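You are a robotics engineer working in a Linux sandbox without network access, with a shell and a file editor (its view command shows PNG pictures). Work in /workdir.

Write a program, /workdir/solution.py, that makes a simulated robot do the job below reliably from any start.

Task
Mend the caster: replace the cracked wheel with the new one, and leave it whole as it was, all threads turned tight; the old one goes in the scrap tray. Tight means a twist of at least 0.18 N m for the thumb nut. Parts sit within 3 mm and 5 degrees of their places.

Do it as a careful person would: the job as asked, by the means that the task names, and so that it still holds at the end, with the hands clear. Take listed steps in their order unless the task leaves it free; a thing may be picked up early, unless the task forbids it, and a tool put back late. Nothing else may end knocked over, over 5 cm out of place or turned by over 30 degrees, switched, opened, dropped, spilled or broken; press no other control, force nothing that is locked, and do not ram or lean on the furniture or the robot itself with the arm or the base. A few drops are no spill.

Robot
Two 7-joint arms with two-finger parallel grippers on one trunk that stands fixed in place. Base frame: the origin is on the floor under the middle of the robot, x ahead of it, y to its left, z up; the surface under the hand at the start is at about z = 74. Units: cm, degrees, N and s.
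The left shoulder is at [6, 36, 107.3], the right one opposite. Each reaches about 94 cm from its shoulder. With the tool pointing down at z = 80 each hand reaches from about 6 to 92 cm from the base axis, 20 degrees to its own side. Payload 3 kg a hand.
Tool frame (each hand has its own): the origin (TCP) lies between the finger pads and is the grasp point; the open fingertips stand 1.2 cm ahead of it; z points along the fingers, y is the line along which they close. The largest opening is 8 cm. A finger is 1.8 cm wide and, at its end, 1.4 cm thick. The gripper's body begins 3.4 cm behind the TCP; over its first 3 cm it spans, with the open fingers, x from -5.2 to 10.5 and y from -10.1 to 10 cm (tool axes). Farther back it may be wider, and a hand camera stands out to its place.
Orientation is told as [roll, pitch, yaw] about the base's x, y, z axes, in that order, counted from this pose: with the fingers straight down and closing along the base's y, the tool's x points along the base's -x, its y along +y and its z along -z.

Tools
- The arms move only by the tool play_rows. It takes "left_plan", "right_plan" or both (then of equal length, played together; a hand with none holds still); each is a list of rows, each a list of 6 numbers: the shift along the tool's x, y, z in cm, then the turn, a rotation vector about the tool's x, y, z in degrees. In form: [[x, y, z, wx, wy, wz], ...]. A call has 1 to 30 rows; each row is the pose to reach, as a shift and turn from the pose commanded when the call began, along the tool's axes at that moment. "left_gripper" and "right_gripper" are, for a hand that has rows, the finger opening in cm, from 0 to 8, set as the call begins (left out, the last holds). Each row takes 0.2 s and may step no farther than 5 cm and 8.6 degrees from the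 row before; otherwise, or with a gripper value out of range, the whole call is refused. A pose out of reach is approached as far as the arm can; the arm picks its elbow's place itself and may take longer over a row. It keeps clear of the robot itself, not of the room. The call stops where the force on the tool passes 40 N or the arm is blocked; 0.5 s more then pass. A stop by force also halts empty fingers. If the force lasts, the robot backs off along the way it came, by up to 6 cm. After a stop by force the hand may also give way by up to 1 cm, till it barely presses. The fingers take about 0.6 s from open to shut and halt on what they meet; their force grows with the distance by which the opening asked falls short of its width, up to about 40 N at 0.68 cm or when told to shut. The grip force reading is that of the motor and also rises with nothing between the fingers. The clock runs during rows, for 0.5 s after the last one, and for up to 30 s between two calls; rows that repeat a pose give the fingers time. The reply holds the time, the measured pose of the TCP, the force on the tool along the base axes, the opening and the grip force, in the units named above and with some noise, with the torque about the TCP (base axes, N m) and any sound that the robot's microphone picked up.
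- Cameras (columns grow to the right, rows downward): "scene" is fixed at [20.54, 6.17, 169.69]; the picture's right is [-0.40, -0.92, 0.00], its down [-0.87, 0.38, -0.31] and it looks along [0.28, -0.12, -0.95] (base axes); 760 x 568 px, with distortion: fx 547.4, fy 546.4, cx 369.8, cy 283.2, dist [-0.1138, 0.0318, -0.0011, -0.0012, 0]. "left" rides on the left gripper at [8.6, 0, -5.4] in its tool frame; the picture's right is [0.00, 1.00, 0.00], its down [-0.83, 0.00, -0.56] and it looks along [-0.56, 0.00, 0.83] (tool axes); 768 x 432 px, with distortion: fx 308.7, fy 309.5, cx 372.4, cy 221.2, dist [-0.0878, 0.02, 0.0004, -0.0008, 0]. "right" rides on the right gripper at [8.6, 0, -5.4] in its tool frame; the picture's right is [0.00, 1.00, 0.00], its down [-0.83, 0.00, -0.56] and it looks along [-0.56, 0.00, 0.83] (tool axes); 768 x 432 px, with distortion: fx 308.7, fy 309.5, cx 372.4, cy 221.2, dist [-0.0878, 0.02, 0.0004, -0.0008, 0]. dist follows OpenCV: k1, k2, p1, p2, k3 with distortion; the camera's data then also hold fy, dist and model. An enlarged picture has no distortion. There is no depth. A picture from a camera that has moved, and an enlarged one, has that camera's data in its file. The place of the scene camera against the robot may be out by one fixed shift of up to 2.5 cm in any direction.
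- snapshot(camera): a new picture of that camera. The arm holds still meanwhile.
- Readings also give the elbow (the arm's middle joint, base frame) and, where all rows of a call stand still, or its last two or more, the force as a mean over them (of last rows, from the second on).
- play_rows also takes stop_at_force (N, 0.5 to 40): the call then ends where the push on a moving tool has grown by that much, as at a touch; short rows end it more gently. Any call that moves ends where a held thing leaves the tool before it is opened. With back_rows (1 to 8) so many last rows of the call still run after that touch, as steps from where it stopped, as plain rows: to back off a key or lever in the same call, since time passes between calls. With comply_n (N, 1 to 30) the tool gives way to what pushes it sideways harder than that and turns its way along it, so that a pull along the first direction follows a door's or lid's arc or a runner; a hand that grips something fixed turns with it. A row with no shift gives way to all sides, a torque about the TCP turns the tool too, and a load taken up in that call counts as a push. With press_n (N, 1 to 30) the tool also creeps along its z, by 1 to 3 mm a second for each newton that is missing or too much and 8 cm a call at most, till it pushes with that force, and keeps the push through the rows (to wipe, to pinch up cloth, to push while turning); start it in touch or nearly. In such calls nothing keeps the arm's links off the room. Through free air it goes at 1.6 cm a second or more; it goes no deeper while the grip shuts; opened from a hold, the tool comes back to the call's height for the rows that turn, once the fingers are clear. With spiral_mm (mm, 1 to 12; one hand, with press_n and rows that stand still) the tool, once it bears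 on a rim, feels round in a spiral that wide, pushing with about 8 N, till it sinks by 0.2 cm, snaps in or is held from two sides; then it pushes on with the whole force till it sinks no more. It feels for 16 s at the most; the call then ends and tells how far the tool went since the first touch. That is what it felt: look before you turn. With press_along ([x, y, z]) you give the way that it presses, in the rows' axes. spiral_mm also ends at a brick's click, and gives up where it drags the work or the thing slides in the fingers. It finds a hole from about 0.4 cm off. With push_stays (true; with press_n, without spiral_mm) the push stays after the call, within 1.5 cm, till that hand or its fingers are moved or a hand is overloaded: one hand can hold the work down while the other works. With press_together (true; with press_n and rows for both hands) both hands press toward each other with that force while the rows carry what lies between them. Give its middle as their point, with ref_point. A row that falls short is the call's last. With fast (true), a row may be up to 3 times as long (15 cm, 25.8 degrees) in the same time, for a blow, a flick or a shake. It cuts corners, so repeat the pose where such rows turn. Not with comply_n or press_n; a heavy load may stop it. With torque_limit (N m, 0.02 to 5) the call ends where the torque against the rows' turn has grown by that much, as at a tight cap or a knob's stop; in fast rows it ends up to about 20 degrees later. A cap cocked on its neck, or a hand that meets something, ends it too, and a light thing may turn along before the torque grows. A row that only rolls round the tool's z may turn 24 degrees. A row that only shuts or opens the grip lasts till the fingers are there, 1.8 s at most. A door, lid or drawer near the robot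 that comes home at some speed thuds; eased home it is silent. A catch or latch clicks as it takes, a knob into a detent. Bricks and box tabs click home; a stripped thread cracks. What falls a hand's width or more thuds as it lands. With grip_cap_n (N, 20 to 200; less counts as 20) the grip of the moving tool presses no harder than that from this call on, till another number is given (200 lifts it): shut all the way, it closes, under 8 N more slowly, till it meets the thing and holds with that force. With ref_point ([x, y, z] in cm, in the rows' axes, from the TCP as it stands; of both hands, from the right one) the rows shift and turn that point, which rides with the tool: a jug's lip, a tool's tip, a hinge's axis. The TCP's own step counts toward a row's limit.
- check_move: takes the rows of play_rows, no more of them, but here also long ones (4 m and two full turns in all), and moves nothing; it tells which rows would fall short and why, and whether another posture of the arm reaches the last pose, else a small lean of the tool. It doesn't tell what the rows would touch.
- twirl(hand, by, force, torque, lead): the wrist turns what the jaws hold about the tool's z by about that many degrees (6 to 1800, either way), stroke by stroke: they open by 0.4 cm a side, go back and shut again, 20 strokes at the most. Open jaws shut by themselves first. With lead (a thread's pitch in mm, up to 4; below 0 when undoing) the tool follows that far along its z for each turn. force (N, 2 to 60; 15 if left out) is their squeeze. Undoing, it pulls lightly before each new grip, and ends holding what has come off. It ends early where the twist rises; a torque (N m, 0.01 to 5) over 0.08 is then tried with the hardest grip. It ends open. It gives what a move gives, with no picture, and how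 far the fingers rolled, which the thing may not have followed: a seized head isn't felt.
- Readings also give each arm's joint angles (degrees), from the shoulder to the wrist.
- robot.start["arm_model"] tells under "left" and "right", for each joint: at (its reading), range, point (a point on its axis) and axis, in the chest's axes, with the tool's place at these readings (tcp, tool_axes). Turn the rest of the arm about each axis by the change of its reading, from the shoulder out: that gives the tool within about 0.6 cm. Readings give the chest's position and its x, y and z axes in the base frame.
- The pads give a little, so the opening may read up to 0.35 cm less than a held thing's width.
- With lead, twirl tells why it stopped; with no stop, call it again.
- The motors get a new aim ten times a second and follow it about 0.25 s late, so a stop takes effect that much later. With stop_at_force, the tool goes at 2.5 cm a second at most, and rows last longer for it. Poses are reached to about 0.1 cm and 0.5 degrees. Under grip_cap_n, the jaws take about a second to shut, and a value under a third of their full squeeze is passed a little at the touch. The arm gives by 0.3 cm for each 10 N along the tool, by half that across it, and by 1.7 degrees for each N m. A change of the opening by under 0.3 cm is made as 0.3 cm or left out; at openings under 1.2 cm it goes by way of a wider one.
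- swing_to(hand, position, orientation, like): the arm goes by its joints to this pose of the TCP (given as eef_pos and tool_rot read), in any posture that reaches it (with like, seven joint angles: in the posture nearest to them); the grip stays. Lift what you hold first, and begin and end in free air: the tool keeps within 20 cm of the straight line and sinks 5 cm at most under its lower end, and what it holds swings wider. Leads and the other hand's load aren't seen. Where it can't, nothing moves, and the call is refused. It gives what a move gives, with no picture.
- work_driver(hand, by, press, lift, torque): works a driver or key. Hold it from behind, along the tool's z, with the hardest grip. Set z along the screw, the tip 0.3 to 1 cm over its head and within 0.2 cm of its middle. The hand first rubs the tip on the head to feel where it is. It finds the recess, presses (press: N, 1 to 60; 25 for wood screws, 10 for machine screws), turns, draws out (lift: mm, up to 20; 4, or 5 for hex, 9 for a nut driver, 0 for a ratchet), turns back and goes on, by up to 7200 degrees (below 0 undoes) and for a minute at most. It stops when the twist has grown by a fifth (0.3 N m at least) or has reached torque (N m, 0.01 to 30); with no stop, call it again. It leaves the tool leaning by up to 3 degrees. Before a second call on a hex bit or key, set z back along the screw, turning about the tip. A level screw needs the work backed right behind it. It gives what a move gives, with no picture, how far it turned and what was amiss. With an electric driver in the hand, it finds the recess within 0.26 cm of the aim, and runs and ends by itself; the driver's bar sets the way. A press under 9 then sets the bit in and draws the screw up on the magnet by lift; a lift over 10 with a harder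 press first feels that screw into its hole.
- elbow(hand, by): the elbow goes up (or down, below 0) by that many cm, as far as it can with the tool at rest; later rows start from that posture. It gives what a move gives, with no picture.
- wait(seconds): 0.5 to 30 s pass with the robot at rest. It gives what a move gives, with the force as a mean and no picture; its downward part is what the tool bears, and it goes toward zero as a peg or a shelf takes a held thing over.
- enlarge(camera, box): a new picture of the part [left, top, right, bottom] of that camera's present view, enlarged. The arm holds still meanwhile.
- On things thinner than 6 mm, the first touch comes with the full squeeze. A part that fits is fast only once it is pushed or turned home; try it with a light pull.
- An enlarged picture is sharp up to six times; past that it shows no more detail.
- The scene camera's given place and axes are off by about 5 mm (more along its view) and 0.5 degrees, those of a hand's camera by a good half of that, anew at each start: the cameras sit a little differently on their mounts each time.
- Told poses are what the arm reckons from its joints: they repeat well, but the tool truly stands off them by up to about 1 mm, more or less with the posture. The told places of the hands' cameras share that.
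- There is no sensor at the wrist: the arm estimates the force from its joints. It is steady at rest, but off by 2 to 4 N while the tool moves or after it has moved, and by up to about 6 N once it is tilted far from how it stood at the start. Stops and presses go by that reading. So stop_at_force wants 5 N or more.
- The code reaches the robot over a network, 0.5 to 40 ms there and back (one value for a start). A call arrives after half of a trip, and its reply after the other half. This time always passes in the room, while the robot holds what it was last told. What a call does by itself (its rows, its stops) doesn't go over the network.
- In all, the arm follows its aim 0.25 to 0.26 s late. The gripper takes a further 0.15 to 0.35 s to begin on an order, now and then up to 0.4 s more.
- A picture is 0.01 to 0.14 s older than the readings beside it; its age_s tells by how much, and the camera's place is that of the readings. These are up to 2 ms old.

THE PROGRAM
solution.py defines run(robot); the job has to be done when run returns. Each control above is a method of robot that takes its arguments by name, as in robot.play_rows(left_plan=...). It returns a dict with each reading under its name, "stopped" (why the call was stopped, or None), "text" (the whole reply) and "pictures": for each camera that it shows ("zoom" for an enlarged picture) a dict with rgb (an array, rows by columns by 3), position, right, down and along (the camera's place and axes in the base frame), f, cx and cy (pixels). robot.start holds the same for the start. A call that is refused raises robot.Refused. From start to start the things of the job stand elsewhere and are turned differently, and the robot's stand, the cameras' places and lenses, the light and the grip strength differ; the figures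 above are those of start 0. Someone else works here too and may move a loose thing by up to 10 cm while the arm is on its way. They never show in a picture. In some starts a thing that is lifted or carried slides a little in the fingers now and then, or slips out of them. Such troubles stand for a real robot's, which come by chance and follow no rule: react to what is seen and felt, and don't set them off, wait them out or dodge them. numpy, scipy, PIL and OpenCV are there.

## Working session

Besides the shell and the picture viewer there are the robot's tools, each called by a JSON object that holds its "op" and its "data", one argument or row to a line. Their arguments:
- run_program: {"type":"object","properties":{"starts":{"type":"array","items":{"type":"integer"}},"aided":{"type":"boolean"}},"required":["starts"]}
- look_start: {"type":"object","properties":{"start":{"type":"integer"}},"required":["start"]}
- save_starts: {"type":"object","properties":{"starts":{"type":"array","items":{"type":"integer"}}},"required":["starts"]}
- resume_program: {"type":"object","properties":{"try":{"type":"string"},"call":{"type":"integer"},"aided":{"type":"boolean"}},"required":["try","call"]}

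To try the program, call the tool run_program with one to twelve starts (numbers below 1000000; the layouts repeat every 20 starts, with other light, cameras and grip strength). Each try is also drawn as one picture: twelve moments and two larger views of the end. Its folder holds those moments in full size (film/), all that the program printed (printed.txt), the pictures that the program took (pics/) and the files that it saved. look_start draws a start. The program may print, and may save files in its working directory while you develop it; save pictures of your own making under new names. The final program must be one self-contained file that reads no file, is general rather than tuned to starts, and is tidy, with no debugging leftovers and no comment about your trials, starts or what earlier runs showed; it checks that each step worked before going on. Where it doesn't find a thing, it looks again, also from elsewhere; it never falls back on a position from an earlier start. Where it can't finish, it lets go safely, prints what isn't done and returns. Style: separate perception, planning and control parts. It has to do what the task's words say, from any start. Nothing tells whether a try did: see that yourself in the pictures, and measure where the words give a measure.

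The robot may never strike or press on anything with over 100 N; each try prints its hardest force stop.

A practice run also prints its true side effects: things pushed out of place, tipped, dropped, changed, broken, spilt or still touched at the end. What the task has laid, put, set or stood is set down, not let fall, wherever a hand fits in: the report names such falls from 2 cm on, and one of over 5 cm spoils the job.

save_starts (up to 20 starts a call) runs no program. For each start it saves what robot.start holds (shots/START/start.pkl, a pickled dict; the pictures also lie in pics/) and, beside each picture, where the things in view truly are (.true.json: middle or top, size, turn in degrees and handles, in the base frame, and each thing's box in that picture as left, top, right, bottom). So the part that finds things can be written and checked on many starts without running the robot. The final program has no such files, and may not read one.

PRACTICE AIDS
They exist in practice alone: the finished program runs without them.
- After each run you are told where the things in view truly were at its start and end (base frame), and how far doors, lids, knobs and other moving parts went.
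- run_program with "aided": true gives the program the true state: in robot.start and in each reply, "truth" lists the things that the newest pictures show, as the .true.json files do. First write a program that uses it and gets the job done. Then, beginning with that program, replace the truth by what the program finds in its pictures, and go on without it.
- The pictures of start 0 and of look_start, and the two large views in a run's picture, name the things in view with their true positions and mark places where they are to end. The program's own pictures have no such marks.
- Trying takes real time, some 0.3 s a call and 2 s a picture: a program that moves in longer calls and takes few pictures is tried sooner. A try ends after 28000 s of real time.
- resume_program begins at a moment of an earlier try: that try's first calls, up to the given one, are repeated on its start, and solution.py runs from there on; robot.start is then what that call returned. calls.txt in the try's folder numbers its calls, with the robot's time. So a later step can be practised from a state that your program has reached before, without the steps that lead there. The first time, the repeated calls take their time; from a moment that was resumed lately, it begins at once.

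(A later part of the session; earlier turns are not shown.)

```bash
cd /workdir && cat src/c_percept.py
```

```text
# ======================================================================================
# Perception
# ======================================================================================

class EdgeMap:
    """Colour gradients of a picture, each channel measured against its own grain."""

    def __init__(self, rgb, blur):
        red, green, blue = np.sqrt(rgb.astype(np.float32) + 4).transpose(2, 0, 1)
        self.tensor = 0
        for channel in ((red + green + blue) / 3, red - green, (red + green) / 2 - blue):
            smooth = cv2.GaussianBlur(channel, (0, 0), blur)
            gx, gy = cv2.Sobel(smooth, cv2.CV_32F, 1, 0), cv2.Sobel(smooth, cv2.CV_32F, 0, 1)
            size = np.hypot(gx, gy)
            grain = np.median(size[size > 1e-4]) if size.max() > 1e-4 else 1.0
            self.tensor = self.tensor + np.stack([gx * gx, gx * gy, gy * gy]) / grain ** 2
        xx, xy, yy = self.tensor
        window = np.ones((2 * round(1.5 * blur) + 1,) * 2, np.uint8)
        energy = np.sqrt((xx + yy) * cv2.dilate(xx + yy, window)) + 16
        self.cos2, self.sin2 = (xx - yy) / energy, 2 * xy / energy

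    def agreement(self, pixels, normals):
        """The mean fit, up to 1, of the picture's edges to a model's; pixels may be stacked."""
        height, width = self.cos2.shape
        col, row = np.rint(pixels[..., 0]).astype(int), np.rint(pixels[..., 1]).astype(int)
        inside = (col >= 0) & (col < width) & (row >= 0) & (row < height)
        index = np.where(inside, row * width + col, 0)
        nx, ny = normals.T
        fit = self.cos2.ravel()[index] * (nx * nx - ny * ny) + self.sin2.ravel()[index] * 2 * nx * ny
        return (fit * inside).mean(-1)

    def offsets(self, pixels, normals, reach):
        """How far along each normal the likeliest edge lies; NaN where there is none."""
        steps = np.arange(-reach - 0.5, reach + 0.6, 0.5)
        at = pixels[:, None] + normals[:, None] * steps[:, None]
        xx, xy, yy = (map_coordinates(layer, [at[..., 1], at[..., 0]], order=1) for layer in self.tensor)
        nx, ny = normals[:, :1], normals[:, 1:]
        across = np.sqrt(np.maximum(xx * nx * nx + 2 * xy * nx * ny + yy * ny * ny, 0))
        before, here, after = across[:, :-2], across[:, 1:-1], across[:, 2:]
        peak = (here >= before) & (here > after) & (here > 3.5) & (here ** 2 > 0.8 * (xx + yy)[:, 1:-1])
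        merit = peak * np.sqrt(here) * np.exp(-0.5 * (steps[1:-1] / (0.6 * reach)) ** 2)
        best = np.arange(len(pixels)), merit.argmax(1)
        bend = np.minimum(before[best] - 2 * here[best] + after[best], -1e-6)
        offset = steps[1:-1][best[1]] + 0.25 * (before[best] - after[best]) / bend
        return np.where(merit[best] > 0, offset, np.nan)


class View:
    """A picture with its camera; mount is the camera's shift and turn from its told pose."""

    def __init__(self, picture, mount):
        self.rgb = picture["rgb"]
        left, _, right = np.linalg.svd(np.array([picture[k] for k in ("right", "down", "along")], float).T)
        self.told = Pose(picture["position"], left @ right)
        self.focal = np.array([picture["f"], picture.get("fy", picture["f"])])
        self.centre = np.array([picture["cx"], picture["cy"]])
        self.dist = picture.get("dist")
        self.maps = {}
        self.remount(mount)

    def remount(self, mount):
        self.camera = self.told @ Pose(mount[:3], turn(*mount[3:]))

    def project(self, points):
        local = (np.asarray(points, float) - self.camera.pos) @ self.camera.rot
        flat = local[..., :2] / np.maximum(local[..., 2:], 0.1)
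        if self.dist is not None:
            k1, k2, p1, p2, k3 = self.dist
            x, y = flat[..., 0], flat[..., 1]
            r2 = np.minimum(x * x + y * y, 4.0)
            gain = 1 + r2 * (k1 + r2 * (k2 + r2 * k3))
            flat = np.stack([x * gain + 2 * p1 * x * y + p2 * (r2 + 2 * x * x),
                             y * gain + 2 * p2 * x * y + p1 * (r2 + 2 * y * y)], -1)
        return flat * self.focal + self.centre

    def project_edges(self, edges):
        pixels = self.project(edges[:, :3])
        tangents = self.project(edges[:, :3] + 0.01 * edges[:, 3:]) - pixels
        tangents /= np.linalg.norm(tangents, axis=1, keepdims=True) + 1e-9
        return pixels, np.c_[tangents[:, 1], -tangents[:, 0]]

    def pixels_per_cm(self, point):
        return self.focal[0] / max((point - self.camera.pos) @ self.camera.rot[:, 2], 1.0)

    def edge_map(self, blur):
        blur = max(1.0, round(2 * blur) / 2)
        if blur not in self.maps:
            self.maps[blur] = EdgeMap(self.rgb, blur)
        return self.maps[blur]

    def box_round(self, points, margin):
        """A box in the picture, of the picture's shape, that holds these points with a margin."""
        size = np.array(self.rgb.shape[1::-1])
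        pixels = self.project(points)
        half = np.ptp(pixels, axis=0) / 2 + margin * self.pixels_per_cm(points.mean(0))
        half = size / 2 * np.clip((2 * half / size).max(), 1 / 6, 1)
        middle = np.clip((pixels.min(0) + pixels.max(0)) / 2, half, size - half)
        return [int(value) for value in (*(middle - half), *(middle + half))]

    def colours(self, points):
        """Lightness, greenness and warmth (logs and log ratios) at these points; NaN out of view."""
        pixels = self.project(points).astype(np.float32).reshape(-1, points.shape[-2], 2)
        smooth = cv2.GaussianBlur(self.rgb.astype(np.float32), (0, 0), 1.0)
        rgb = cv2.remap(smooth, pixels, None, cv2.INTER_LINEAR, borderValue=(np.nan,) * 3)
        red, green, blue = np.moveaxis(np.log(rgb.reshape(points.shape) + 2.0), -1, 0)
        return np.stack([(red + green + blue) / 3, green - (red + blue) / 2, red - blue], -1)


class FlatMap:
    """A view's colours laid out on a level plane over the work place."""

    STEP = 0.25

    def __init__(self, view, z):
        x, y = np.meshgrid(np.arange(10, 110, self.STEP), np.arange(-75, 75, self.STEP))
        self.points = np.stack([x, y, np.full_like(x, z)], -1)
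        self.colours = view.colours(self.points)

    def blurred(self, layer, sigma):
        return cv2.GaussianBlur(layer.astype(np.float32), (0, 0), sigma / self.STEP)

    def peak(self, layer):
        return self.points.reshape(-1, 3)[layer.argmax()]

    def distances(self, point):
        return np.linalg.norm((self.points - point)[..., :2], axis=-1)

    def largest_patch(self, mask):
        """The points of the mask's largest patch, once specks are gone."""
        count, labels, stats, _ = cv2.connectedComponentsWithStats((self.blurred(mask, 0.5) > 0.6).astype(np.uint8))
        if count < 2:
            return np.zeros((0, 3))
        return self.points[labels == 1 + stats[1:, cv2.CC_STAT_AREA].argmax()]


def outline_of(points):
    """The pose and the half sizes of the least rectangle round the points; x is its short side."""
    centre, size, angle = cv2.minAreaRect(points[:, :2].astype(np.float32))
    return Pose.at([*centre, points[0, 2]], wrap(angle + 90 * (size[0] > size[1]), 180)), np.sort(size) / 2


@dataclass
class Board:
    pose: Pose  # the middle of its top; x points away from the robot
    colour: np.ndarray

    @property
    def z(self):
        return self.pose.pos[2]

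    def margin(self, points):
        """How far inside the board's edge these points lie."""
        return (BOARD_HALF - np.abs(self.pose.inverse().apply(points)[..., :2])).min(-1)

    def room_behind(self, points):
        """How far in front of the board's far edge these points lie."""
        return BOARD_HALF[0] - self.pose.inverse().apply(points)[..., 0]

    def likeness(self, colours, colour):
        """From 0 to 1, how well these colours go with a thing's."""
        misses = (colours - self.colour - colour.mean) / colour.spread
        return np.nan_to_num(np.exp(-0.5 * (misses ** 2).sum(-1)))


@dataclass
class Fit:
    pose: Pose
    support: float  # the share of the model's edges that the picture shows


def search(view, edges, centre, attitudes, offsets, step):
    """The best pose among all these attitudes and offsets (about step apart), and its score."""
    edge_map = view.edge_map(0.55 * step * view.pixels_per_cm(centre))
    best_pose, best_score = None, -np.inf
    for rot in attitudes:
        model = placed(edges, Pose(centre, rot))
        scores = edge_map.agreement(view.project(model[:, :3] + offsets[:, None]), view.project_edges(model)[1])
        if scores.max() > best_score:
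            best_pose, best_score = Pose(centre + offsets[scores.argmax()], rot), scores.max()
    return best_pose, best_score


def match(view, model, reach):
    """For a placed model: which edges the picture shows within reach, where, and their normals."""
    pixels, normals = view.project_edges(model)
    offsets = view.edge_map(1.5).offsets(pixels, normals, reach)
    seen = ~np.isnan(offsets)
    return seen, pixels[seen] + normals[seen] * offsets[seen, None], normals[seen]


def misfit(view, model, matches):
    seen, pixels, normals = matches
    return ((view.project(model[seen, :3]) - pixels) * normals).sum(1)


def refine(view, edges, pose, slack, reaches=(9, 6, 4, 3, 2)):
    """Pull a model onto the picture's edges; slack tells how far each of six freedoms may go."""
    change, slack = np.zeros(6), np.array(slack, float)
    for reach in reaches:
        matches = match(view, placed(edges, pose.nudged(change * slack)), reach)
        change = least_squares(
            lambda c: np.r_[misfit(view, placed(edges, pose.nudged(c * slack)), matches), c],
            change, loss="soft_l1", f_scale=reach / 3, max_nfev=12).x
    pose = pose.nudged(change * slack)
    return Fit(pose, match(view, placed(edges, pose), 2)[0].mean())


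def yaws_about(yaw, span, step):
    return [turn(z=yaw + offset) for offset in grid([span], step)[:, 0]]


def fit_level(view, edges, guess, span, height_span=0.0, yaw_span=0.0):
    """Fit a thing that lies level, within these spans of a guess."""
    middle = Pose(edges[:, :3].mean(0))
    edges, guess = placed(edges, middle.inverse()), guess @ middle
    sight = guess.pos - view.camera.pos
    axes = np.array([[1, 0, 0], [0, 1, 0], sight / sight[2]])
    yaw_step = np.degrees(0.16 / np.hypot(*edges[:, :2].T).max())
    fine = grid([0.15, 0.15, 0.1 if height_span else 0], 0.05) * [1, 1, 3]
    fits = []
    for rise in grid([height_span], 0.6)[:, 0]:
        pose, _ = search(view, edges[::2], guess.pos + rise * axes[2], yaws_about(guess.yaw, yaw_span, yaw_step),
                         grid([span, span, 0], 0.14) @ axes, 0.14)
        pose, _ = search(view, edges, pose.pos, yaws_about(pose.yaw, min(yaw_span, yaw_step), yaw_step / 2),
                         fine @ axes, 0.05)
        fits.append(refine(view, edges, pose, (1, 1, height_span, 0, 0, 10 if yaw_span else 0)))
    best = max(fits, key=lambda fit: fit.support)
    return Fit(best.pose @ middle.inverse(), best.support)


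def fit_part(view, part, guess, span, height_span=0.6):
    return fit_level(view, part.edges, guess, span, height_span, part.period / 2)


def fit_caster(view, guess, fitted):
    """Fit the open caster, with these parts in it; the stud's tip has the last word on its place."""
    fit = fit_level(view, caster_edges(fitted), guess, 1.2, 0, 6)
    stud = refine(view, STUD, fit.pose, (0.3, 0.3, 0, 0, 0, 0), reaches=(5, 3, 2))
    return Fit(stud.pose if stud.support > 0.7 else fit.pose, fit.support)


def fit_held(view, part, hand, expected):
    """Fit a part between the jaws, where it may have slid or tipped from its expected pose."""
    pose = hand @ expected
    for tip_span, tip_step, span, step in ((20, 5, 0.9, 0.1), (4, 1, 0.15, 0.04)):
        tips = [turn(*(angle * hand.rot[:, 1])) @ pose.rot for angle in grid([tip_span], tip_step)[:, 0]]
        pose, _ = search(view, part.edges, pose.pos, tips, grid([span, 0.1, span], step) @ hand.rot.T, step)
    return refine(view, part.edges, pose, (0.3, 0.3, 0.3, 3, 3, 3), reaches=(9, 6, 4, 3))


def solve_mount(views, part, fits):
    """The one mount of the camera, and the one place of the part, that suit all these fits."""
    matches = [match(view, placed(part.edges, fit.pose), 2) for view, fit in zip(views, fits)]

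    def residuals(unknowns):
        rows = [unknowns[:6] / 0.3]
        for view, fit, found in zip(views, fits, matches):
            view.remount(unknowns[:6])
            rows.append(misfit(view, placed(part.edges, Pose(unknowns[6:], fit.pose.rot)), found) / 3)
        return np.concatenate(rows)

    result = least_squares(residuals, np.r_[np.zeros(6), fits[0].pose.pos], loss="soft_l1")
    return result.x[:6], Pose(result.x[6:], fits[0].pose.rot), 3 * np.median(np.abs(result.fun))


def calibrate(views, part, guess):
    """The camera's mount and a part's pose, from views of it from several sides; None if they disagree."""
    for span, height_span in ((1.6, 1.2), (0.2, 0.2)):
        fits = [fit_part(view, part, guess, span, height_span) for view in views]
        good = [(view, fit) for view, fit in zip(views, fits) if fit.support > 0.7]
        if len(good) < 4:
            return None
        mount, guess, scatter = solve_mount([view for view, _ in good], part, [fit for _, fit in good])
        for view in views:
            view.remount(mount)
    return (mount, guess) if scatter < 1.5 else None


def find_board(view):
    flat = FlatMap(view, BOARD_Z)
    _, green, warm = np.moveaxis(flat.colours, -1, 0)
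    seed = flat.largest_patch((green > 0.085) & (np.abs(warm + 0.07) < 0.25))
    if len(seed) < 1000:
        return None
    colour = np.nanmedian(view.colours(seed[::len(seed) // 500]), axis=0)
    patch = flat.largest_patch((np.abs(green - colour[1]) < 0.045) & (np.abs(warm - colour[2]) < 0.17))
    pose, half = outline_of(patch)
    return Board(pose, colour) if np.all(np.abs(half - BOARD_HALF) < (1.5, 3.0)) else None


def find_tray(view, board):
    flat = FlatMap(view, board.z + TRAY_RIM)
    patch = flat.largest_patch((flat.colours[..., 1] < board.colour[1] - 0.28) & (board.margin(flat.points) > -12))
    if len(patch) < 100:
        return None
    pose, half = outline_of(patch)
    return pose.raised(-TRAY_RIM) if np.all(np.abs(half - TRAY_HALF - 0.3) < 1.1) else None


def find_vise(view, board):
    """Roughly the middle of the blue vise."""
    flat = FlatMap(view, board.z)
    blue = flat.blurred((board.likeness(flat.colours, VISE_COLOUR) > 0.15) & (board.margin(flat.points) > -3), 0.4)
    patch = flat.points[(blue > 0.7) & (flat.distances(flat.peak(flat.blurred(blue, 6))) < 13)]
    return outline_of(patch)[0].pos if len(patch) > 400 else None


def fit_vise(view, middle):
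    """Roughly the caster's pose, from the outline of the vise that holds it."""
    outline = placed(VISE_OUTLINE, Pose(-VISE_MIDDLE))
    pose, _ = search(view, outline, middle, yaws_about(0, 180, 3), grid([4.8, 4.8, 0], 0.4), 0.4)
    pose, _ = search(view, outline, pose.pos, yaws_about(pose.yaw, 4, 1), grid([0.6, 0.6, 0], 0.15), 0.15)
    return refine(view, VISE_OUTLINE, pose @ Pose(-VISE_MIDDLE), (1, 1, 0, 0, 0, 5), reaches=(6, 4, 3))


def find_spots(view, board, part, count=4):
    """The places on the board or close by it where the part's colour stands out most."""
    flat = FlatMap(view, board.z + part.height)
    likeness = board.likeness(flat.colours, part.colour)
    merit = flat.blurred(likeness, part.width / 3) - 2.2 * flat.blurred(likeness, 1.2 * part.width)
    merit *= np.interp(board.margin(flat.points), (-20, -15, -3, 0), (0, 0.3, 0.4, 1))
    merit[board.room_behind(flat.points) < -3] = 0
    spots = []
    while len(spots) < count and merit.max() > 0.03:
        spots.append(flat.peak(merit) - part.height * UP)
        merit[flat.distances(spots[-1]) < 3.0] = 0
    return spots


def looks_like(view, board, part, fit):
    colour = np.median(view.colours(fit.pose.apply(part.skin)), axis=0)
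    return fit.support > 0.6 and board.likeness(colour, part.colour) > 0.01
```

```bash
cd /workdir && cat src/d_plan.py src/e_control.py
```

```text
# ======================================================================================
# Planning: obstacles are pairs of a pose and a box
# ======================================================================================

SIDES = {"left": 1, "right": -1}
TRAVEL_HEIGHT = 11.6  # of the TCP over the board: the fingers clear the nut on its stud
SWING_HEIGHT = 22.0   # leaves room for the hand to dip while the arm changes its posture
CARRY_GAP = 1.0       # between a carried part and the stud's tip
WRIST_RANGE = 145.0
PITCHES = (-25, -12, 0, 12, 25, 45)  # leans at which the hand's body still clears the board
PARKED = {"left": Pose([30, 56, 112]), "right": Pose([48, -28, 112])}  # out of the other arm's way


def shoulder(side):
    return SHOULDER * (1, SIDES[side])


def heading(side, pos):
    x, y = pos[:2] - shoulder(side)
    return np.degrees(np.arctan2(y, x))


def resting_yaw(side, pos):
    """The hand's yaw there with the wrist in the middle of its range."""
    return heading(side, pos) - SIDES[side] * WRIST_OFFSET


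def wrist_angle(side, hand):
    return wrap(hand.yaw - resting_yaw(side, hand.pos))


def is_within_reach(side, points):
    return np.linalg.norm(points[..., :2] - shoulder(side), axis=-1) < 77


def is_handy(side, hand):
    """Whether the arm gets there with ease."""
    return 28 < np.linalg.norm(hand.pos[:2] - shoulder(side)) < 74 and abs(wrist_angle(side, hand)) < WRIST_RANGE


def box_points(box, spacing):
    """Points on the faces of a box."""
    low, high = box[::2], box[1::2]
    axes = [np.linspace(a, b, int((b - a) / spacing) + 2) for a, b in zip(low, high)]
    points = np.stack(np.meshgrid(*axes), -1).reshape(-1, 3)
    return points[((points == low) | (points == high)).any(1)]


def hand_points(opening):
    half = opening / 2
    finger = np.vstack([box_points((-0.9, 0.9, half, half + 1.4, -FINGERTIP, 0.8), 0.5),
                        box_points((-1.1, 1.1, half, half + 2.6, 0.8, 3.4), 0.8)])
    return np.vstack([finger, finger * (1, -1, 1)] + [box_points(box, 1.2) for box in HAND_BOXES])


def distances(points, obstacles):
    """Each point's distance from the nearest obstacle; below 0 inside one."""
    least = np.inf
    for pose, box in obstacles:
        local = pose.inverse().apply(points)
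        outside = np.maximum(box[::2] - local, local - box[1::2])
        least = np.minimum(least, np.linalg.norm(np.maximum(outside, 0), axis=-1) + np.minimum(outside.max(-1), 0))
    return least


def clearance(points, obstacles):
    return distances(points, obstacles).min()


def leaflet_space(board):
    """The leaflet leans back from just behind the board, so the hand keeps out of there."""
    return board.pose @ Pose.at([BOARD_HALF[0] + 1.0, 0, -1], 0, 18), (0, 30, -60, 60, -10, 30)


def wall_space(board):
    """The bench ends at a wall, a hand's length to the right of the board."""
    return board.pose, (-60, 60, -100, -BOARD_HALF[1] - 12, -10, 100)


def tray_walls(tray):
    wall = (TRAY_HALF - 0.4, TRAY_HALF, -TRAY_HALF, TRAY_HALF, 0, TRAY_RIM)
    return [(tray @ Pose.at(np.zeros(3), yaw), wall) for yaw in (0, 90, 180, 270)]


def turning_place(board, hand):
    """The nearest pose at which the hand can swing round without meeting the leaflet."""
    return Pose(hand.pos - max(0.0, 8.0 - board.room_behind(hand.pos)) * board.pose.rot[:, 0], hand.rot)


def plan_carry(side, start, end, board, obstacles):
    """The corners of a short way that takes a load over the bare board rather than over things."""
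    spots = board.pose.apply(grid([*(BOARD_HALF - 5), 0], 3))
    spots = spots[(board.room_behind(spots) > 8) & is_within_reach(side, spots)]
    nodes = np.vstack([start.pos, end.pos, spots]) * (1, 1, 0) + board.z * UP
    legs = nodes - nodes[:, None]
    room = distances(nodes[:, None, None] + legs[:, :, None] * np.linspace(0.03, 0.97, 16)[:, None], obstacles)
    costs = np.linalg.norm(legs, axis=-1) * np.interp(room, (1.5, 4.0), (8, 1)).mean(-1) + 2
    following = dijkstra(costs, indices=1, return_predecessors=True)[1]
    way = [0]
    while way[-1] != 1:
        way.append(following[way[-1]])
    wrists = np.linspace(wrist_angle(side, start), wrist_angle(side, end), len(way))
    return [Pose.at(nodes[node], resting_yaw(side, nodes[node]) + wrist).at_least(max(start.pos[2], end.pos[2]))
            for node, wrist in zip(way[1:-1], wrists[1:-1])]


def viewpoint(target, yaw, pitch, distance, off_axis):
    """The hand's pose from which the camera has the target at this distance and angle."""
    sight = distance * turn(y=-off_axis) @ -UP
    return Pose.at(target, yaw, pitch) @ Pose(-CAMERA_IN_HAND - sight)


def calibration_views(target, yaw):
    return [viewpoint(target, yaw + swing, pitch, distance, off_axis) for swing, pitch, distance, off_axis in (
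        (0, 0, 20, 25), (0, 0, 13, 42), (-80, 0, 13, 42), (80, 0, 13, 42), (0, 22, 15, 25), (0, -15, 15, 40))]


def is_level(pose):
    return pose.tilt < 8


def tip_of(pose):
    """How far a pose's z axis is turned about y."""
    return np.degrees(np.arctan2(pose.rot[0, 2], pose.rot[2, 2]))


def underside(part, pose):
    return pose.apply(box_points(part.box, 9))[:, 2].min()


def grip_pose(part, pose, yaw, pitch=0.0):
    """The hand on a lying part, with the fingertips just off what it lies on."""
    reach = FINGERTIP * np.cos(np.radians(pitch)) + 0.9 * abs(np.sin(np.radians(pitch)))
    if is_level(pose):
        return Pose.at(pose.apply(part.grip) + (reach - FINGERTIP) * UP, yaw, pitch)
    return Pose.at(pose.apply(part.centre), yaw, pitch).at_least(underside(part, pose) + reach + 0.4)


def grip_yaws(part, pose):
    """The hand's yaws, with their costs, at which the jaws close across a part; and its width there."""
    if part is PLATE:
        lengthwise = abs(pose.rot[2, 1]) > abs(pose.rot[2, 0]) + 0.2
        line, width = (pose.rot[:, 0], part.length) if lengthwise else (pose.rot[:, 1], part.width)
    elif abs(pose.rot[2, 2]) < 0.98:
        line, width = np.cross(UP, pose.rot[:, 2]), part.width
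    else:
        first, step = np.degrees(np.arctan2(*pose.rot[1::-1, 0])), part.period or 10
        return dict.fromkeys(first + np.arange(step / 2, 360, step), 0.0), part.width
    yaw = np.degrees(np.arctan2(line[1], line[0]))
    return {yaw + 90: 0.0, yaw - 90: 0.8 if is_level(pose) else 0.0}, width


def plan_grips(side, part, pose, obstacles):
    """Grips on a part, each a pose of the hand, the part's width and the opening. Those come
    first that have most room and let the hand set the part level."""
    yaws, width = grip_yaws(part, pose)
    options = []
    for spare, spare_cost in ((2.0, 0.0), (0.9, 0.7)):
        points = hand_points(width + spare)
        for (yaw, cost), pitch in product(yaws.items(), PITCHES):
            hand = grip_pose(part, pose, yaw, pitch)
            roll = abs(wrist_angle(side, hand))
            room = clearance(hand.apply(points), obstacles) if roll < WRIST_RANGE else 0.0
            if room > 0.15:
                needed = -tip_of(hand.inverse() @ pose)
                cost += max(needed - PITCHES[-1], PITCHES[0] - needed, 0) / 10 + spare_cost + roll / 1000
                options.append((min(room, 1.5) - cost - 0.8 * bool(pitch) - abs(pitch) / 100, hand, width, width + spare))
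    return [option[1:] for option in sorted(options, key=lambda option: -option[0])]


def setting_pose(part, in_hand, spot, yaw):
    """The hand's pose that stands its load on a spot, as level as the hand can lean."""
    hand = Pose.at(np.zeros(3), yaw, np.clip(-tip_of(in_hand), PITCHES[0], PITCHES[-1]))
    lowest = min(underside(part, hand @ in_hand), hand.apply(hand_points(0))[:, 2].min())
    return Pose(spot - [*(hand @ in_hand).apply(part.centre)[:2], lowest], hand.rot)


def plan_parking(side, taker, part, in_hand, board, near, obstacles):
    """Poses of the hand, the nearest first, that lay its load on a free place of the board where
    the taker can grip it straight."""
    spots = board.pose.apply(grid([*(BOARD_HALF - 6), 0], 1.5))
    spots = spots[distances(spots, obstacles) >= 6.0]
    points = hand_points(part.width + 2.0)
    for spot in spots[np.argsort(np.linalg.norm(spots - near.pos, axis=1))]:
        for yaw in near.yaw + np.array([0, -45, 45, -90, 90]):
            hand = setting_pose(part, in_hand, spot, yaw)
            retake = Pose.at(spot + FINGERTIP * UP, (hand @ in_hand).yaw + 180 if part is PLATE else yaw)
            if all(is_handy(arm, pose) and clearance(pose.apply(points), obstacles) > 1.6
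                   for arm, pose in ((side, hand), (taker, retake))):
                yield hand


# ======================================================================================
# Control
# ======================================================================================

class Arm:
    """One arm with its gripper and camera. All poses are the hand's."""

    TOOL = np.diag([-1.0, 1.0, -1.0])  # from the hand's axes to the tool's
    ROWS_PER_CALL = 20

    def __init__(self, robot, side):
        self.robot, self.side = robot, side
        self.mount = np.zeros(6)
        self.reply = robot.start
        self.aim = self.pose
        self.viewer = View(robot.start["pictures"][side], self.mount)
        self.camera_in_hand = self.pose.inverse() @ self.viewer.told

    def reading(self, name):
        return self.reply[f"{self.side}_{name}"]

    @property
    def pose(self):
        return Pose(self.reading("eef_pos"),
                    Rotation.from_euler("xyz", self.reading("tool_rot"), degrees=True).as_matrix())

    @property
    def opening(self):
        return self.reading("gripper_width")

    @property
    def is_twisted(self):
        """Whether the upper arm has rolled so far that the elbow may swing out."""
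        return abs(self.reading("joint angles")[2]) > 40

    def untwist(self):
        """Put the wrist in the middle of its range, and the elbow over the line from shoulder to hand."""
        self.move(Pose.at(self.aim.pos, resting_yaw(self.side, self.aim.pos)))
        if self.is_twisted:
            like = np.array(self.reading("joint angles"))
            like[::2] = -SIDES[self.side] * heading(self.side, self.aim.pos), 0, 0, -WRIST_OFFSET
            self.note(self.robot.swing_to(hand=self.side, position=self.reading("eef_pos"),
                                          orientation=self.reading("tool_rot"), like=like.tolist()))

    def route(self, goals, step, turn_step):
        """Poses at short steps through the goals; the wrist never turns through its stop."""
        start, poses = self.aim, []
        near = heading(self.side, start.pos) + SIDES[self.side] * self.reading("joint angles")[6]
        start_yaw = near + wrap(start.yaw - near)
        for goal in goals:
            yaw = resting_yaw(self.side, goal.pos) + wrist_angle(self.side, goal)
            begin, end = np.r_[start.pos, start.lean, start_yaw], np.r_[goal.pos, goal.lean, yaw]
            count = max(np.linalg.norm((end - begin)[:3]) / step, np.linalg.norm((end - begin)[3:]) / turn_step)
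            for x, y, z, roll, pitch, twist in np.linspace(begin, end, max(1, int(np.ceil(count))) + 1)[1:]:
                poses.append(Pose([x, y, z], turn(z=twist) @ turn(roll, pitch)))
            start, start_yaw = goal, yaw
        return poses

    def plan(self, poses):
        steps = [self.aim.inverse() @ pose for pose in poses]
        return {f"{self.side}_plan": [[*map(float, self.TOOL @ s.pos), *map(float, self.TOOL @ turn_vector(s.rot))]
                                      for s in steps]}

    def note(self, reply, aim=None):
        """Keep a reply, and the pose now commanded: the measured one unless the aim was reached."""
        self.reply = reply
        reached = aim is not None and not reply["stopped"] and aim.is_near(self.pose, 0.25, 1.2)
        self.aim = aim if reached else self.pose

    def reaches(self, goal):
        rows = self.plan(self.route([goal], 40, 60))
        return "fall short" not in self.robot.check_move(**rows)["text"]

    def play(self, poses, opening=None, **options):
        """Run through the poses; returns why the arm stopped early, or None."""
        if opening is not None:
            options[f"{self.side}_gripper"] = float(opening)
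        for first in range(0, len(poses), self.ROWS_PER_CALL):
            batch = poses[first:first + self.ROWS_PER_CALL]
            self.note(self.robot.play_rows(**self.plan(batch), **options), batch[-1])
            if "out of reach" in self.reply["text"]:
                return "out of reach"
            if self.reply["stopped"]:
                return self.reply["stopped"]
        return None

    def move(self, *goals, opening=None, step=3.0):
        """Move through free air and come to rest."""
        poses = self.route(goals, step, 7.5)
        stop = self.play(poses + poses[-1:] * 2, opening)
        if stop:
            raise Trouble(f"the {self.side} arm stopped: {stop}")

    def feel_to(self, goal, force, step=0.15):
        """Move slowly until the goal or a touch; returns whether the goal was reached."""
        return self.play(self.route([goal], step, 2), stop_at_force=force) is None

    def sink_to(self, goal, force, slow=np.inf):
        """Feel straight down to the goal, the last stretch slowly."""
        if goal.pos[2] + slow < self.aim.pos[2] and not self.feel_to(goal.raised(slow), force, step=0.45):
            return False
        return self.feel_to(goal, force)

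    def feel_round(self, force):
        """Press down lightly and search in a small spiral for the hole."""
        self.note(self.robot.play_rows(**self.plan([self.aim] * 5), press_n=force, spiral_mm=3))

    def set_jaws(self, opening):
        self.play([self.aim] * 3, opening)

    def twirl(self, by, **options):
        """Turn the nut stroke by stroke; returns the reason for an early end."""
        by, lead = float(np.clip(by, -1800, 1800)), float(np.sign(by) * THREAD_PITCH_MM)
        self.note(self.robot.twirl(hand=self.side, by=by, lead=lead, **options))
        return self.reply["stopped"] or ""

    def look(self):
        return View(self.robot.snapshot(camera=self.side)["pictures"][self.side], self.mount)

    def zoom(self, points, margin):
        """An enlarged picture that holds these points with a margin round them."""
        self.viewer.told = self.pose @ self.camera_in_hand
        self.viewer.remount(self.mount)
        box = self.viewer.box_round(points, margin)
        return View(self.robot.enlarge(camera=self.side, box=box)["pictures"]["zoom"], self.mount)
```

```bash
cd /workdir && sed -n 1,330p src/f_job.py
```

```text
# ======================================================================================
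# The job
# ======================================================================================

class Bench:
    """What is known of the work place, and the ways of looking at it."""

    def __init__(self, robot):
        self.right, self.left = Arm(robot, "right"), Arm(robot, "left")
        self.arm = self.left  # the one that is out over the board
        self.board = self.tray = self.caster = None
        self.fitted = [OLD_WHEEL, PLATE, NUT]  # the parts in the caster
        self.places = {}                       # where the other parts were last seen
        self.bumps = []                        # places where the hand met something unforeseen
        self.held = self.in_hand = self.span = None  # the part in the jaws, its pose and width there

    def obstacles(self, but=None):
        return ([leaflet_space(self.board), wall_space(self.board)]
                + [(self.caster, box) for box in VISE_BOXES] + tray_walls(self.tray)
                + [(pose, part.box) for part, pose in self.places.items() if part is not but]
                + [(self.seat(part), part.box) for part in self.fitted if but not in self.fitted])

    def seat(self, part):
        return self.caster.raised(part.seat)

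    def safe_z(self):
        if self.held is None:
            return self.board.z + TRAVEL_HEIGHT
        hanging = -underside(self.held, Pose(np.zeros(3), self.arm.aim.rot) @ self.in_hand)
        return self.board.z + max(STUD_TIP + CARRY_GAP + hanging, TRAVEL_HEIGHT - 1.0)

    def travel(self, goal, opening=None):
        """Take the hand over the goal, at a height that clears all on the board."""
        if self.board is None:
            self.arm.move(goal, opening=opening)
            return
        if self.arm.is_twisted and self.held is None:
            clear = turning_place(self.board, self.arm.aim.at_least(self.board.z + SWING_HEIGHT))
            self.arm.move(self.arm.aim.at_least(self.safe_z()), clear)
            self.arm.untwist()
        start, end = self.arm.aim.at_least(self.safe_z()), goal.at_least(self.safe_z())
        way = [] if start.is_near(end, 3, 10) else [turning_place(self.board, pose) for pose in (start, end)]
        if way and self.held:
            way[1:1] = plan_carry(self.arm.side, *way, self.board, self.obstacles())
        if start.pos[2] > self.arm.aim.pos[2] + 1.0:
            self.arm.move(start)
        self.arm.move(start, *way, end, opening=opening)

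    def park(self):
        self.travel(PARKED[self.arm.side])

    def use(self, arm):
        if arm is not self.arm:
            self.park()
            self.arm = arm

    def arm_for(self, point, wanted):
        other = self.left if wanted is self.right else self.right
        return wanted if is_within_reach(wanted.side, point) or not is_within_reach(other.side, point) else other

    def overviews(self):
        """Pictures of the work place from above, from one place after another."""
        for along in (0, -20, 20):
            middle = Pose([49, -4, 116]) if self.board is None else self.board.pose.raised(40)
            hand = middle @ Pose.at([0, along, 0], 0, 15)
            for _ in range(8):
                if self.arm.reaches(hand):
                    self.travel(hand, opening=None if self.held else 8)
                    yield self.arm.look()
                    break
                inward = shoulder(self.arm.side) - hand.pos[:2]
                hand = Pose(hand.pos + np.r_[4 * inward / np.linalg.norm(inward), -1], hand.rot)

    def update(self, view):
        """Note where the tray and the vise stand in an overview; returns whether both were seen."""
        tray, middle = find_tray(view, self.board), find_vise(view, self.board)
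        self.tray = tray or self.tray
        if middle is None:
            return False
        fit = fit_vise(self.arm.zoom(middle + [[0, 0, 0], [0, 0, 8]], 11), middle)
        if fit.support > 0.55:
            self.caster = fit.pose
        return tray is not None and fit.support > 0.55

    def survey(self):
        self.use(self.right)
        self.board = next(filter(None, map(find_board, self.overviews())), None)
        if self.board is None:
            raise Trouble("the work board is not to be seen")
        for view in self.overviews():
            self.board = find_board(view) or self.board
            if self.update(view):
                return
        raise Trouble("the vise or the scrap tray is not to be seen")

    def calibrate(self, part, guess, yaw):
        """Find how the working arm's camera sits on its mount; returns the part's exact pose."""
        top, views = guess.apply(part.middle + part.height * UP), []
        for hand in calibration_views(top, yaw):
            hand = hand.at_least(self.safe_z())
            if clearance(hand.apply(hand_points(8)), self.obstacles()) > 0.5 and self.arm.reaches(hand):
                self.travel(hand)
                views.append(self.arm.zoom(top[None], part.width / 2 + 1.8))
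        result = calibrate(views, part, guess)
        if result is None:
            raise Trouble(f"the views of the {part.name} do not agree")
        self.arm.mount, pose = result
        return pose

    def measure_caster(self):
        """Calibrate on the nut, which also gives the exact place of the caster and height of the board."""
        nut = self.calibrate(NUT, self.seat(NUT), self.caster.yaw + 180)
        self.caster = Pose(nut.pos - NUT.seat * UP, self.caster.rot)
        self.tray = self.tray.raised(self.caster.pos[2] - self.board.z)
        self.board.pose = self.board.pose.raised(self.caster.pos[2] - self.board.z)

    def face_caster(self):
        """Bring the right camera over the axle; a load stays beside the vise."""
        self.use(self.right)
        hands = [self.caster @ Pose.at(np.zeros(3), yaw) @ Pose([6, 0, 0])
                 for yaw in ((75, -75) if self.held else (180,))]
        self.travel(min(hands, key=lambda hand: abs(wrist_angle("right", hand))))

    def see_caster(self):
        """Measure the open caster; if it is not where it was, look for the vise again."""
        overviews = self.overviews()
        while True:
            self.face_caster()
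            view = self.arm.zoom(self.caster.apply(caster_edges(self.fitted)[:, :3]), 1.0)
            fit = fit_caster(view, self.caster, self.fitted)
            if fit.support > 0.55:
                self.caster = fit.pose
                return
            if not any(map(self.update, overviews)):
                raise Trouble("the caster is not to be seen")

    def see_tray(self):
        """Look at the tray from just above; if it is not where it was, look for it again."""
        overviews = self.overviews()
        while True:
            self.travel(Pose.at(self.tray.pos, resting_yaw(self.arm.side, self.tray.pos)))
            tray = find_tray(self.arm.look(), self.board)
            if tray:
                self.tray = tray
                return
            if not any(map(self.update, overviews)):
                raise Trouble("the scrap tray is not to be seen")

    def see_in_caster(self, part):
        """The part's pose if it is on the axle or the stud, else None."""
        self.face_caster()
        guess = self.seat(part).raised(0.3)
        view = self.arm.zoom(guess.apply(part.edges[:, :3]), 1.2)
        fit = fit_level(view, part.edges, guess, 1.2, 0.6, min(part.period / 2, 30))
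        self.fitted = [other for other in self.fitted if other is not part]
        if not looks_like(view, self.board, part, fit) or fit.pose.pos[2] < self.seat(part).pos[2] - 0.4:
            return None
        self.fitted.append(part)
        self.caster = Pose([*fit.pose.pos[:2], self.caster.pos[2]], self.caster.rot)
        return fit.pose

    def see_lying(self, part, guess, span, arm):
        """The part's pose if it lies about there, else None."""
        middle = guess.apply(part.middle)
        self.use(self.arm_for(middle, arm))
        for swing in (0, -90 * SIDES[self.arm.side]):
            hand = Pose.at(middle, self.board.pose.yaw + swing).at_least(self.safe_z())
            if clearance(hand.apply(hand_points(8)), self.obstacles()[:2]) < 0 or not self.arm.reaches(hand):
                continue
            self.travel(hand)
            view = self.arm.zoom(middle[None] + part.height * UP, span + 3.0)
            fit = fit_part(view, part, guess, span)
            if looks_like(view, self.board, part, fit):
                self.places[part] = fit.pose
                if not self.arm.mount.any():
                    self.places[part] = self.calibrate(part, fit.pose, resting_yaw(self.arm.side, middle))
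                return self.places[part]
        return None

    def locate(self, part, arm):
        """Find a part: where it was last seen, or else anywhere on and about the board."""
        last = self.places.pop(part, None)
        pose = self.see_lying(part, last, 1.5, arm) if last else self.see_in_caster(part)
        return pose or self.search(part, arm)

    def search(self, part, arm):
        for view in self.overviews():
            self.update(view)
            for spot in find_spots(view, self.board, part):
                pose = self.see_lying(part, Pose(spot - part.middle), 2.0, arm)
                if pose:
                    return pose
            pose = self.see_in_caster(part)
            if pose:
                return pose
        raise Trouble(f"the {part.name} is not to be found")

    def holds(self):
        return self.held is not None and abs(self.arm.opening - self.span + 0.1) < 0.4

    def see_held(self):
        """Measure how the part sits in the jaws; returns its pose."""
        part, hand = self.held, self.arm.pose
        if not self.holds():
            raise Trouble(f"the {part.name} is not in the jaws")
        view = self.arm.zoom((hand @ self.in_hand).apply(part.edges[:, :3]), 0.6)
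        fit = fit_held(view, part, hand, self.in_hand)
        if fit.support < 0.55:
            raise Trouble(f"the {part.name} sits askew in the jaws")
        self.in_hand = hand.inverse() @ fit.pose
        return fit.pose


class Mender(Bench):
    """The handling of the parts."""

    TOUCH, PULL = 8.0, 12.0  # N; the vise stands loose and takes little more
    TWIST = 0.3              # N m, well over what counts as tight

    def reach_for(self, part, pose):
        """Put the open jaws round a part."""
        grips = plan_grips(self.arm.side, part, pose, self.obstacles(but=part))
        grip = next((grip for grip in grips[:12] if self.arm.reaches(grip[0])), None)
        if grip is None:
            raise Trouble(f"the hand does not get at the {part.name}")
        hand, self.span, opening = grip
        self.travel(hand, opening)
        if not self.arm.sink_to(hand, self.TOUCH + 1, slow=part.height + 0.5):
            raise Trouble(f"the fingers met something by the {part.name}")

    def pull_off(self):
        """Grip the nut and pull lightly; returns whether it came up."""
        self.arm.set_jaws(0)
        start = self.arm.aim
        self.arm.play([start.raised(min(0.05 * row, 0.45)) for row in range(1, 15)])
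        if self.arm.pose.pos[2] > start.pos[2] + 0.3:
            return True
        self.arm.play([start] * 3)
        return False

    def unscrew(self, nut):
        """Turn the nut off its thread; it ends in the jaws."""
        for _ in range(9):
            self.reach_for(NUT, nut)
            thread_left = self.seat(NUT).pos[2] + THREAD_LENGTH - nut.pos[2]
            if thread_left < 0.05 and self.pull_off():
                return
            if "come off" in self.arm.twirl(-thread_angle(thread_left) - 200, force=30, torque=1.0):
                return
            nut = self.see_in_caster(NUT)
            if nut is None:
                raise Trouble("the thumb nut has left its stud")
        raise Trouble("the thumb nut does not come off")

    def lift(self):
        return self.arm.feel_to(self.arm.aim.at_least(self.safe_z()), self.PULL, step=0.4)

    def pick(self, part, pose):
        if part is NUT and part in self.fitted:
            self.unscrew(pose)
            in_hand = Pose.at(part.grip, 15).inverse()
        else:
            self.reach_for(part, pose)
            in_hand = self.arm.pose.inverse() @ pose
        self.arm.set_jaws(0)
        self.held, self.in_hand = part, in_hand
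        if not self.holds():
            raise Trouble(f"the jaws missed the {part.name}")
        self.places.pop(part, None)
        self.fitted = [other for other in self.fitted if other is not part]
        if not self.lift():
            raise Trouble(f"the {part.name} did not come up with the hand")
        if self.is_held_straight():
            self.see_held()

    def is_held_straight(self):
        return self.in_hand.tilt < 4 and (self.held is not PLATE or abs(self.in_hand.yaw) > 90)

    def release(self):
        self.arm.set_jaws(min(self.span + 1.2, 8.0))
        self.held = None

    def set_down(self, hand):
        """Lower the held part until it stands, with the hand at about this pose, and let go."""
        part, pose = self.held, hand @ self.in_hand
        self.travel(hand)
        self.places[part] = pose
        self.arm.sink_to(hand.raised(-0.8), self.TOUCH - 1, slow=2.3)
        if not self.holds():
            raise Trouble(f"the {part.name} slipped out of the jaws")
        if self.arm.pose.pos[2] > hand.pos[2] + 1.2:
            self.bumps.append((self.places.pop(part), part.box))
            raise Trouble(f"the {part.name} met something on its way down")
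        self.release()

    def lay_aside(self, taker=None):
        """Lay the held part on the board: by the axle, or by the tray if the left arm is to take it."""
        taker = taker or self.right
        near = self.caster @ Pose.at([3, 0, 0], 180) if taker is self.right else Pose(self.tray.pos)
        hands = plan_parking(self.arm.side, taker.side, self.held, self.in_hand, self.board, near,
                             self.obstacles() + self.bumps)
        hand = next(filter(self.arm.reaches, islice(hands, 30)), None)
        if hand is None:
            raise Trouble(f"there is no free place for the {self.held.name}")
        self.set_down(hand)

    def lay_in_tray(self):
        self.see_tray()
        self.see_held()
        self.set_down(setting_pose(self.held, self.in_hand, self.tray.pos + TRAY_FLOOR * UP, self.arm.aim.yaw))

    def fit_on(self):
        """Lower the held part over the stud to its seat; the nut also gets its first turns."""
        part = self.held
        self.see_caster()
        self.see_held()
        seat = self.seat(part).raised(THREAD_LENGTH if part is NUT else 0.0)
        if part is not PLATE:
            seat = seat @ Pose.at(np.zeros(3), 180 + self.in_hand.yaw)
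        hand = seat @ self.in_hand.inverse()
        self.travel(hand)
        self.arm.sink_to(hand.raised(-0.4), self.TOUCH)
        if self.see_held().pos[2] > seat.pos[2] + 0.22:
            self.arm.feel_round(self.TOUCH)
            if self.see_held().pos[2] > seat.pos[2] + 0.25:
                raise Trouble(f"the {part.name} does not go down over the stud")
        if part is NUT:
            self.held = None
            self.arm.twirl(thread_angle(THREAD_LENGTH), force=30, torque=self.TWIST)
        else:
```

```bash
cd /workdir && sed -n '331,$p' src/f_job.py
```

```text
            self.release()
        self.fitted.append(part)

    def is_aside(self, part, pose):
        return part not in self.fitted

    def is_in_tray(self, part, pose):
        return part not in self.fitted and np.abs(self.tray.inverse().apply(pose.pos)[:2]).max() < TRAY_HALF - 1.5

    def is_on_stud(self, part, pose):
        return part in self.fitted

    def is_seated(self, part, pose):
        return (part in self.fitted and pose.pos[2] < self.seat(part).pos[2] + 0.25
                and (part is not PLATE or abs(wrap(pose.yaw - self.caster.yaw)) < 3))

    def recover(self):
        """After a trouble: put down what is still held, and get the fingers clear."""
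        if self.board is None:
            return
        if self.holds() and self.lift() and self.holds():
            self.lay_aside()
        elif self.held:
            self.release()
        if self.arm.aim.pos[2] < self.safe_z() - 0.3:
            self.lift()

    def persist(self, attempt, tries, failure):
        """Repeat an attempt, clearing up after each trouble, until it returns something."""
        for _ in range(tries):
            try:
                self.recover()
                result = attempt()
                if result:
                    return result
            except Trouble as trouble:
                print(f"Trouble: {trouble}.")
        raise Stuck(failure)

    def bring(self, part, is_there, put, arm):
        """Find, take and put a part until it is seen to be where it should; returns its pose."""
        def attempt():
            pose = self.locate(part, arm)
            if is_there(part, pose):
                return pose
            self.pick(part, pose)
            if self.arm is arm and self.is_held_straight():
                put()
            else:
                self.lay_aside(arm)
            return None

        return self.persist(attempt, 12, f"the {part.name} did not get to its place")

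    def wring(self):
        """Give the nut strokes with the hardest grip; returns whether it comes to stand still on its seat."""
        nut = self.see_in_caster(NUT)
        for _ in range(6):
            if nut is None or not self.is_seated(NUT, nut):
                break
            self.reach_for(NUT, nut)
            self.arm.set_jaws(0)
            stroke = self.arm.route([self.arm.aim @ Pose.at(np.zeros(3), -24)], 1, 4)
            self.arm.play(stroke, torque_limit=1.5 * self.TWIST)
            self.arm.set_jaws(NUT.width + 1.2)
            before, nut = nut, self.see_in_caster(NUT)
            if nut and abs(wrap(nut.yaw - before.yaw, NUT.period)) < 2.5:
                return True
        return False

    def screw_down(self):
        """Give the nut a run of turns; returns whether it met the twist and then stood still."""
        nut = self.bring(NUT, self.is_on_stud, self.fit_on, self.right)
        self.reach_for(NUT, nut)
        by = thread_angle(nut.pos[2] - self.seat(NUT).pos[2]) + 400
        stop = self.arm.twirl(by, force=30, torque=self.TWIST)
        return "torque asked for" in stop and self.wring()

    def take_stock(self):
        self.survey()
        self.measure_caster()
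        return self.search(NEW_WHEEL, self.right)

    def scrap_old_wheel(self):
        self.bring(OLD_WHEEL, self.is_in_tray, self.lay_in_tray, self.arm_for(self.tray.pos, self.right))

    def steps(self):
        right = self.right
        return [("find the caster, the tray and the new wheel",
                 lambda: self.persist(self.take_stock, 3, "the work place is not as expected")),
                ("take off the thumb nut", lambda: self.bring(NUT, self.is_aside, self.lay_aside, right)),
                ("take off the side plate", lambda: self.bring(PLATE, self.is_aside, self.lay_aside, right)),
                ("put the cracked wheel in the tray", self.scrap_old_wheel),
                ("fit the new wheel", lambda: self.bring(NEW_WHEEL, self.is_seated, self.fit_on, right)),
                ("fit the side plate", lambda: self.bring(PLATE, self.is_seated, self.fit_on, right)),
                ("fit and tighten the thumb nut",
                 lambda: self.persist(self.screw_down, 8, "the thumb nut was not felt to get tight"))]

    def withdraw(self):
        self.recover()
        self.park()


def run(robot):
    mender = Mender(robot)
    steps = mender.steps()
    try:
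        while steps:
            name, step = steps[0]
            step()
            print(f"Done: {name}.")
            steps.pop(0)
    except (Stuck, robot.Refused) as trouble:
        print(f"Stopped: {trouble}. Not done: {'; '.join(name for name, _ in steps)}.")
    try:
        mender.withdraw()
    except (Trouble, robot.Refused) as trouble:
        print(f"The hand could not be drawn back: {trouble}.")
```

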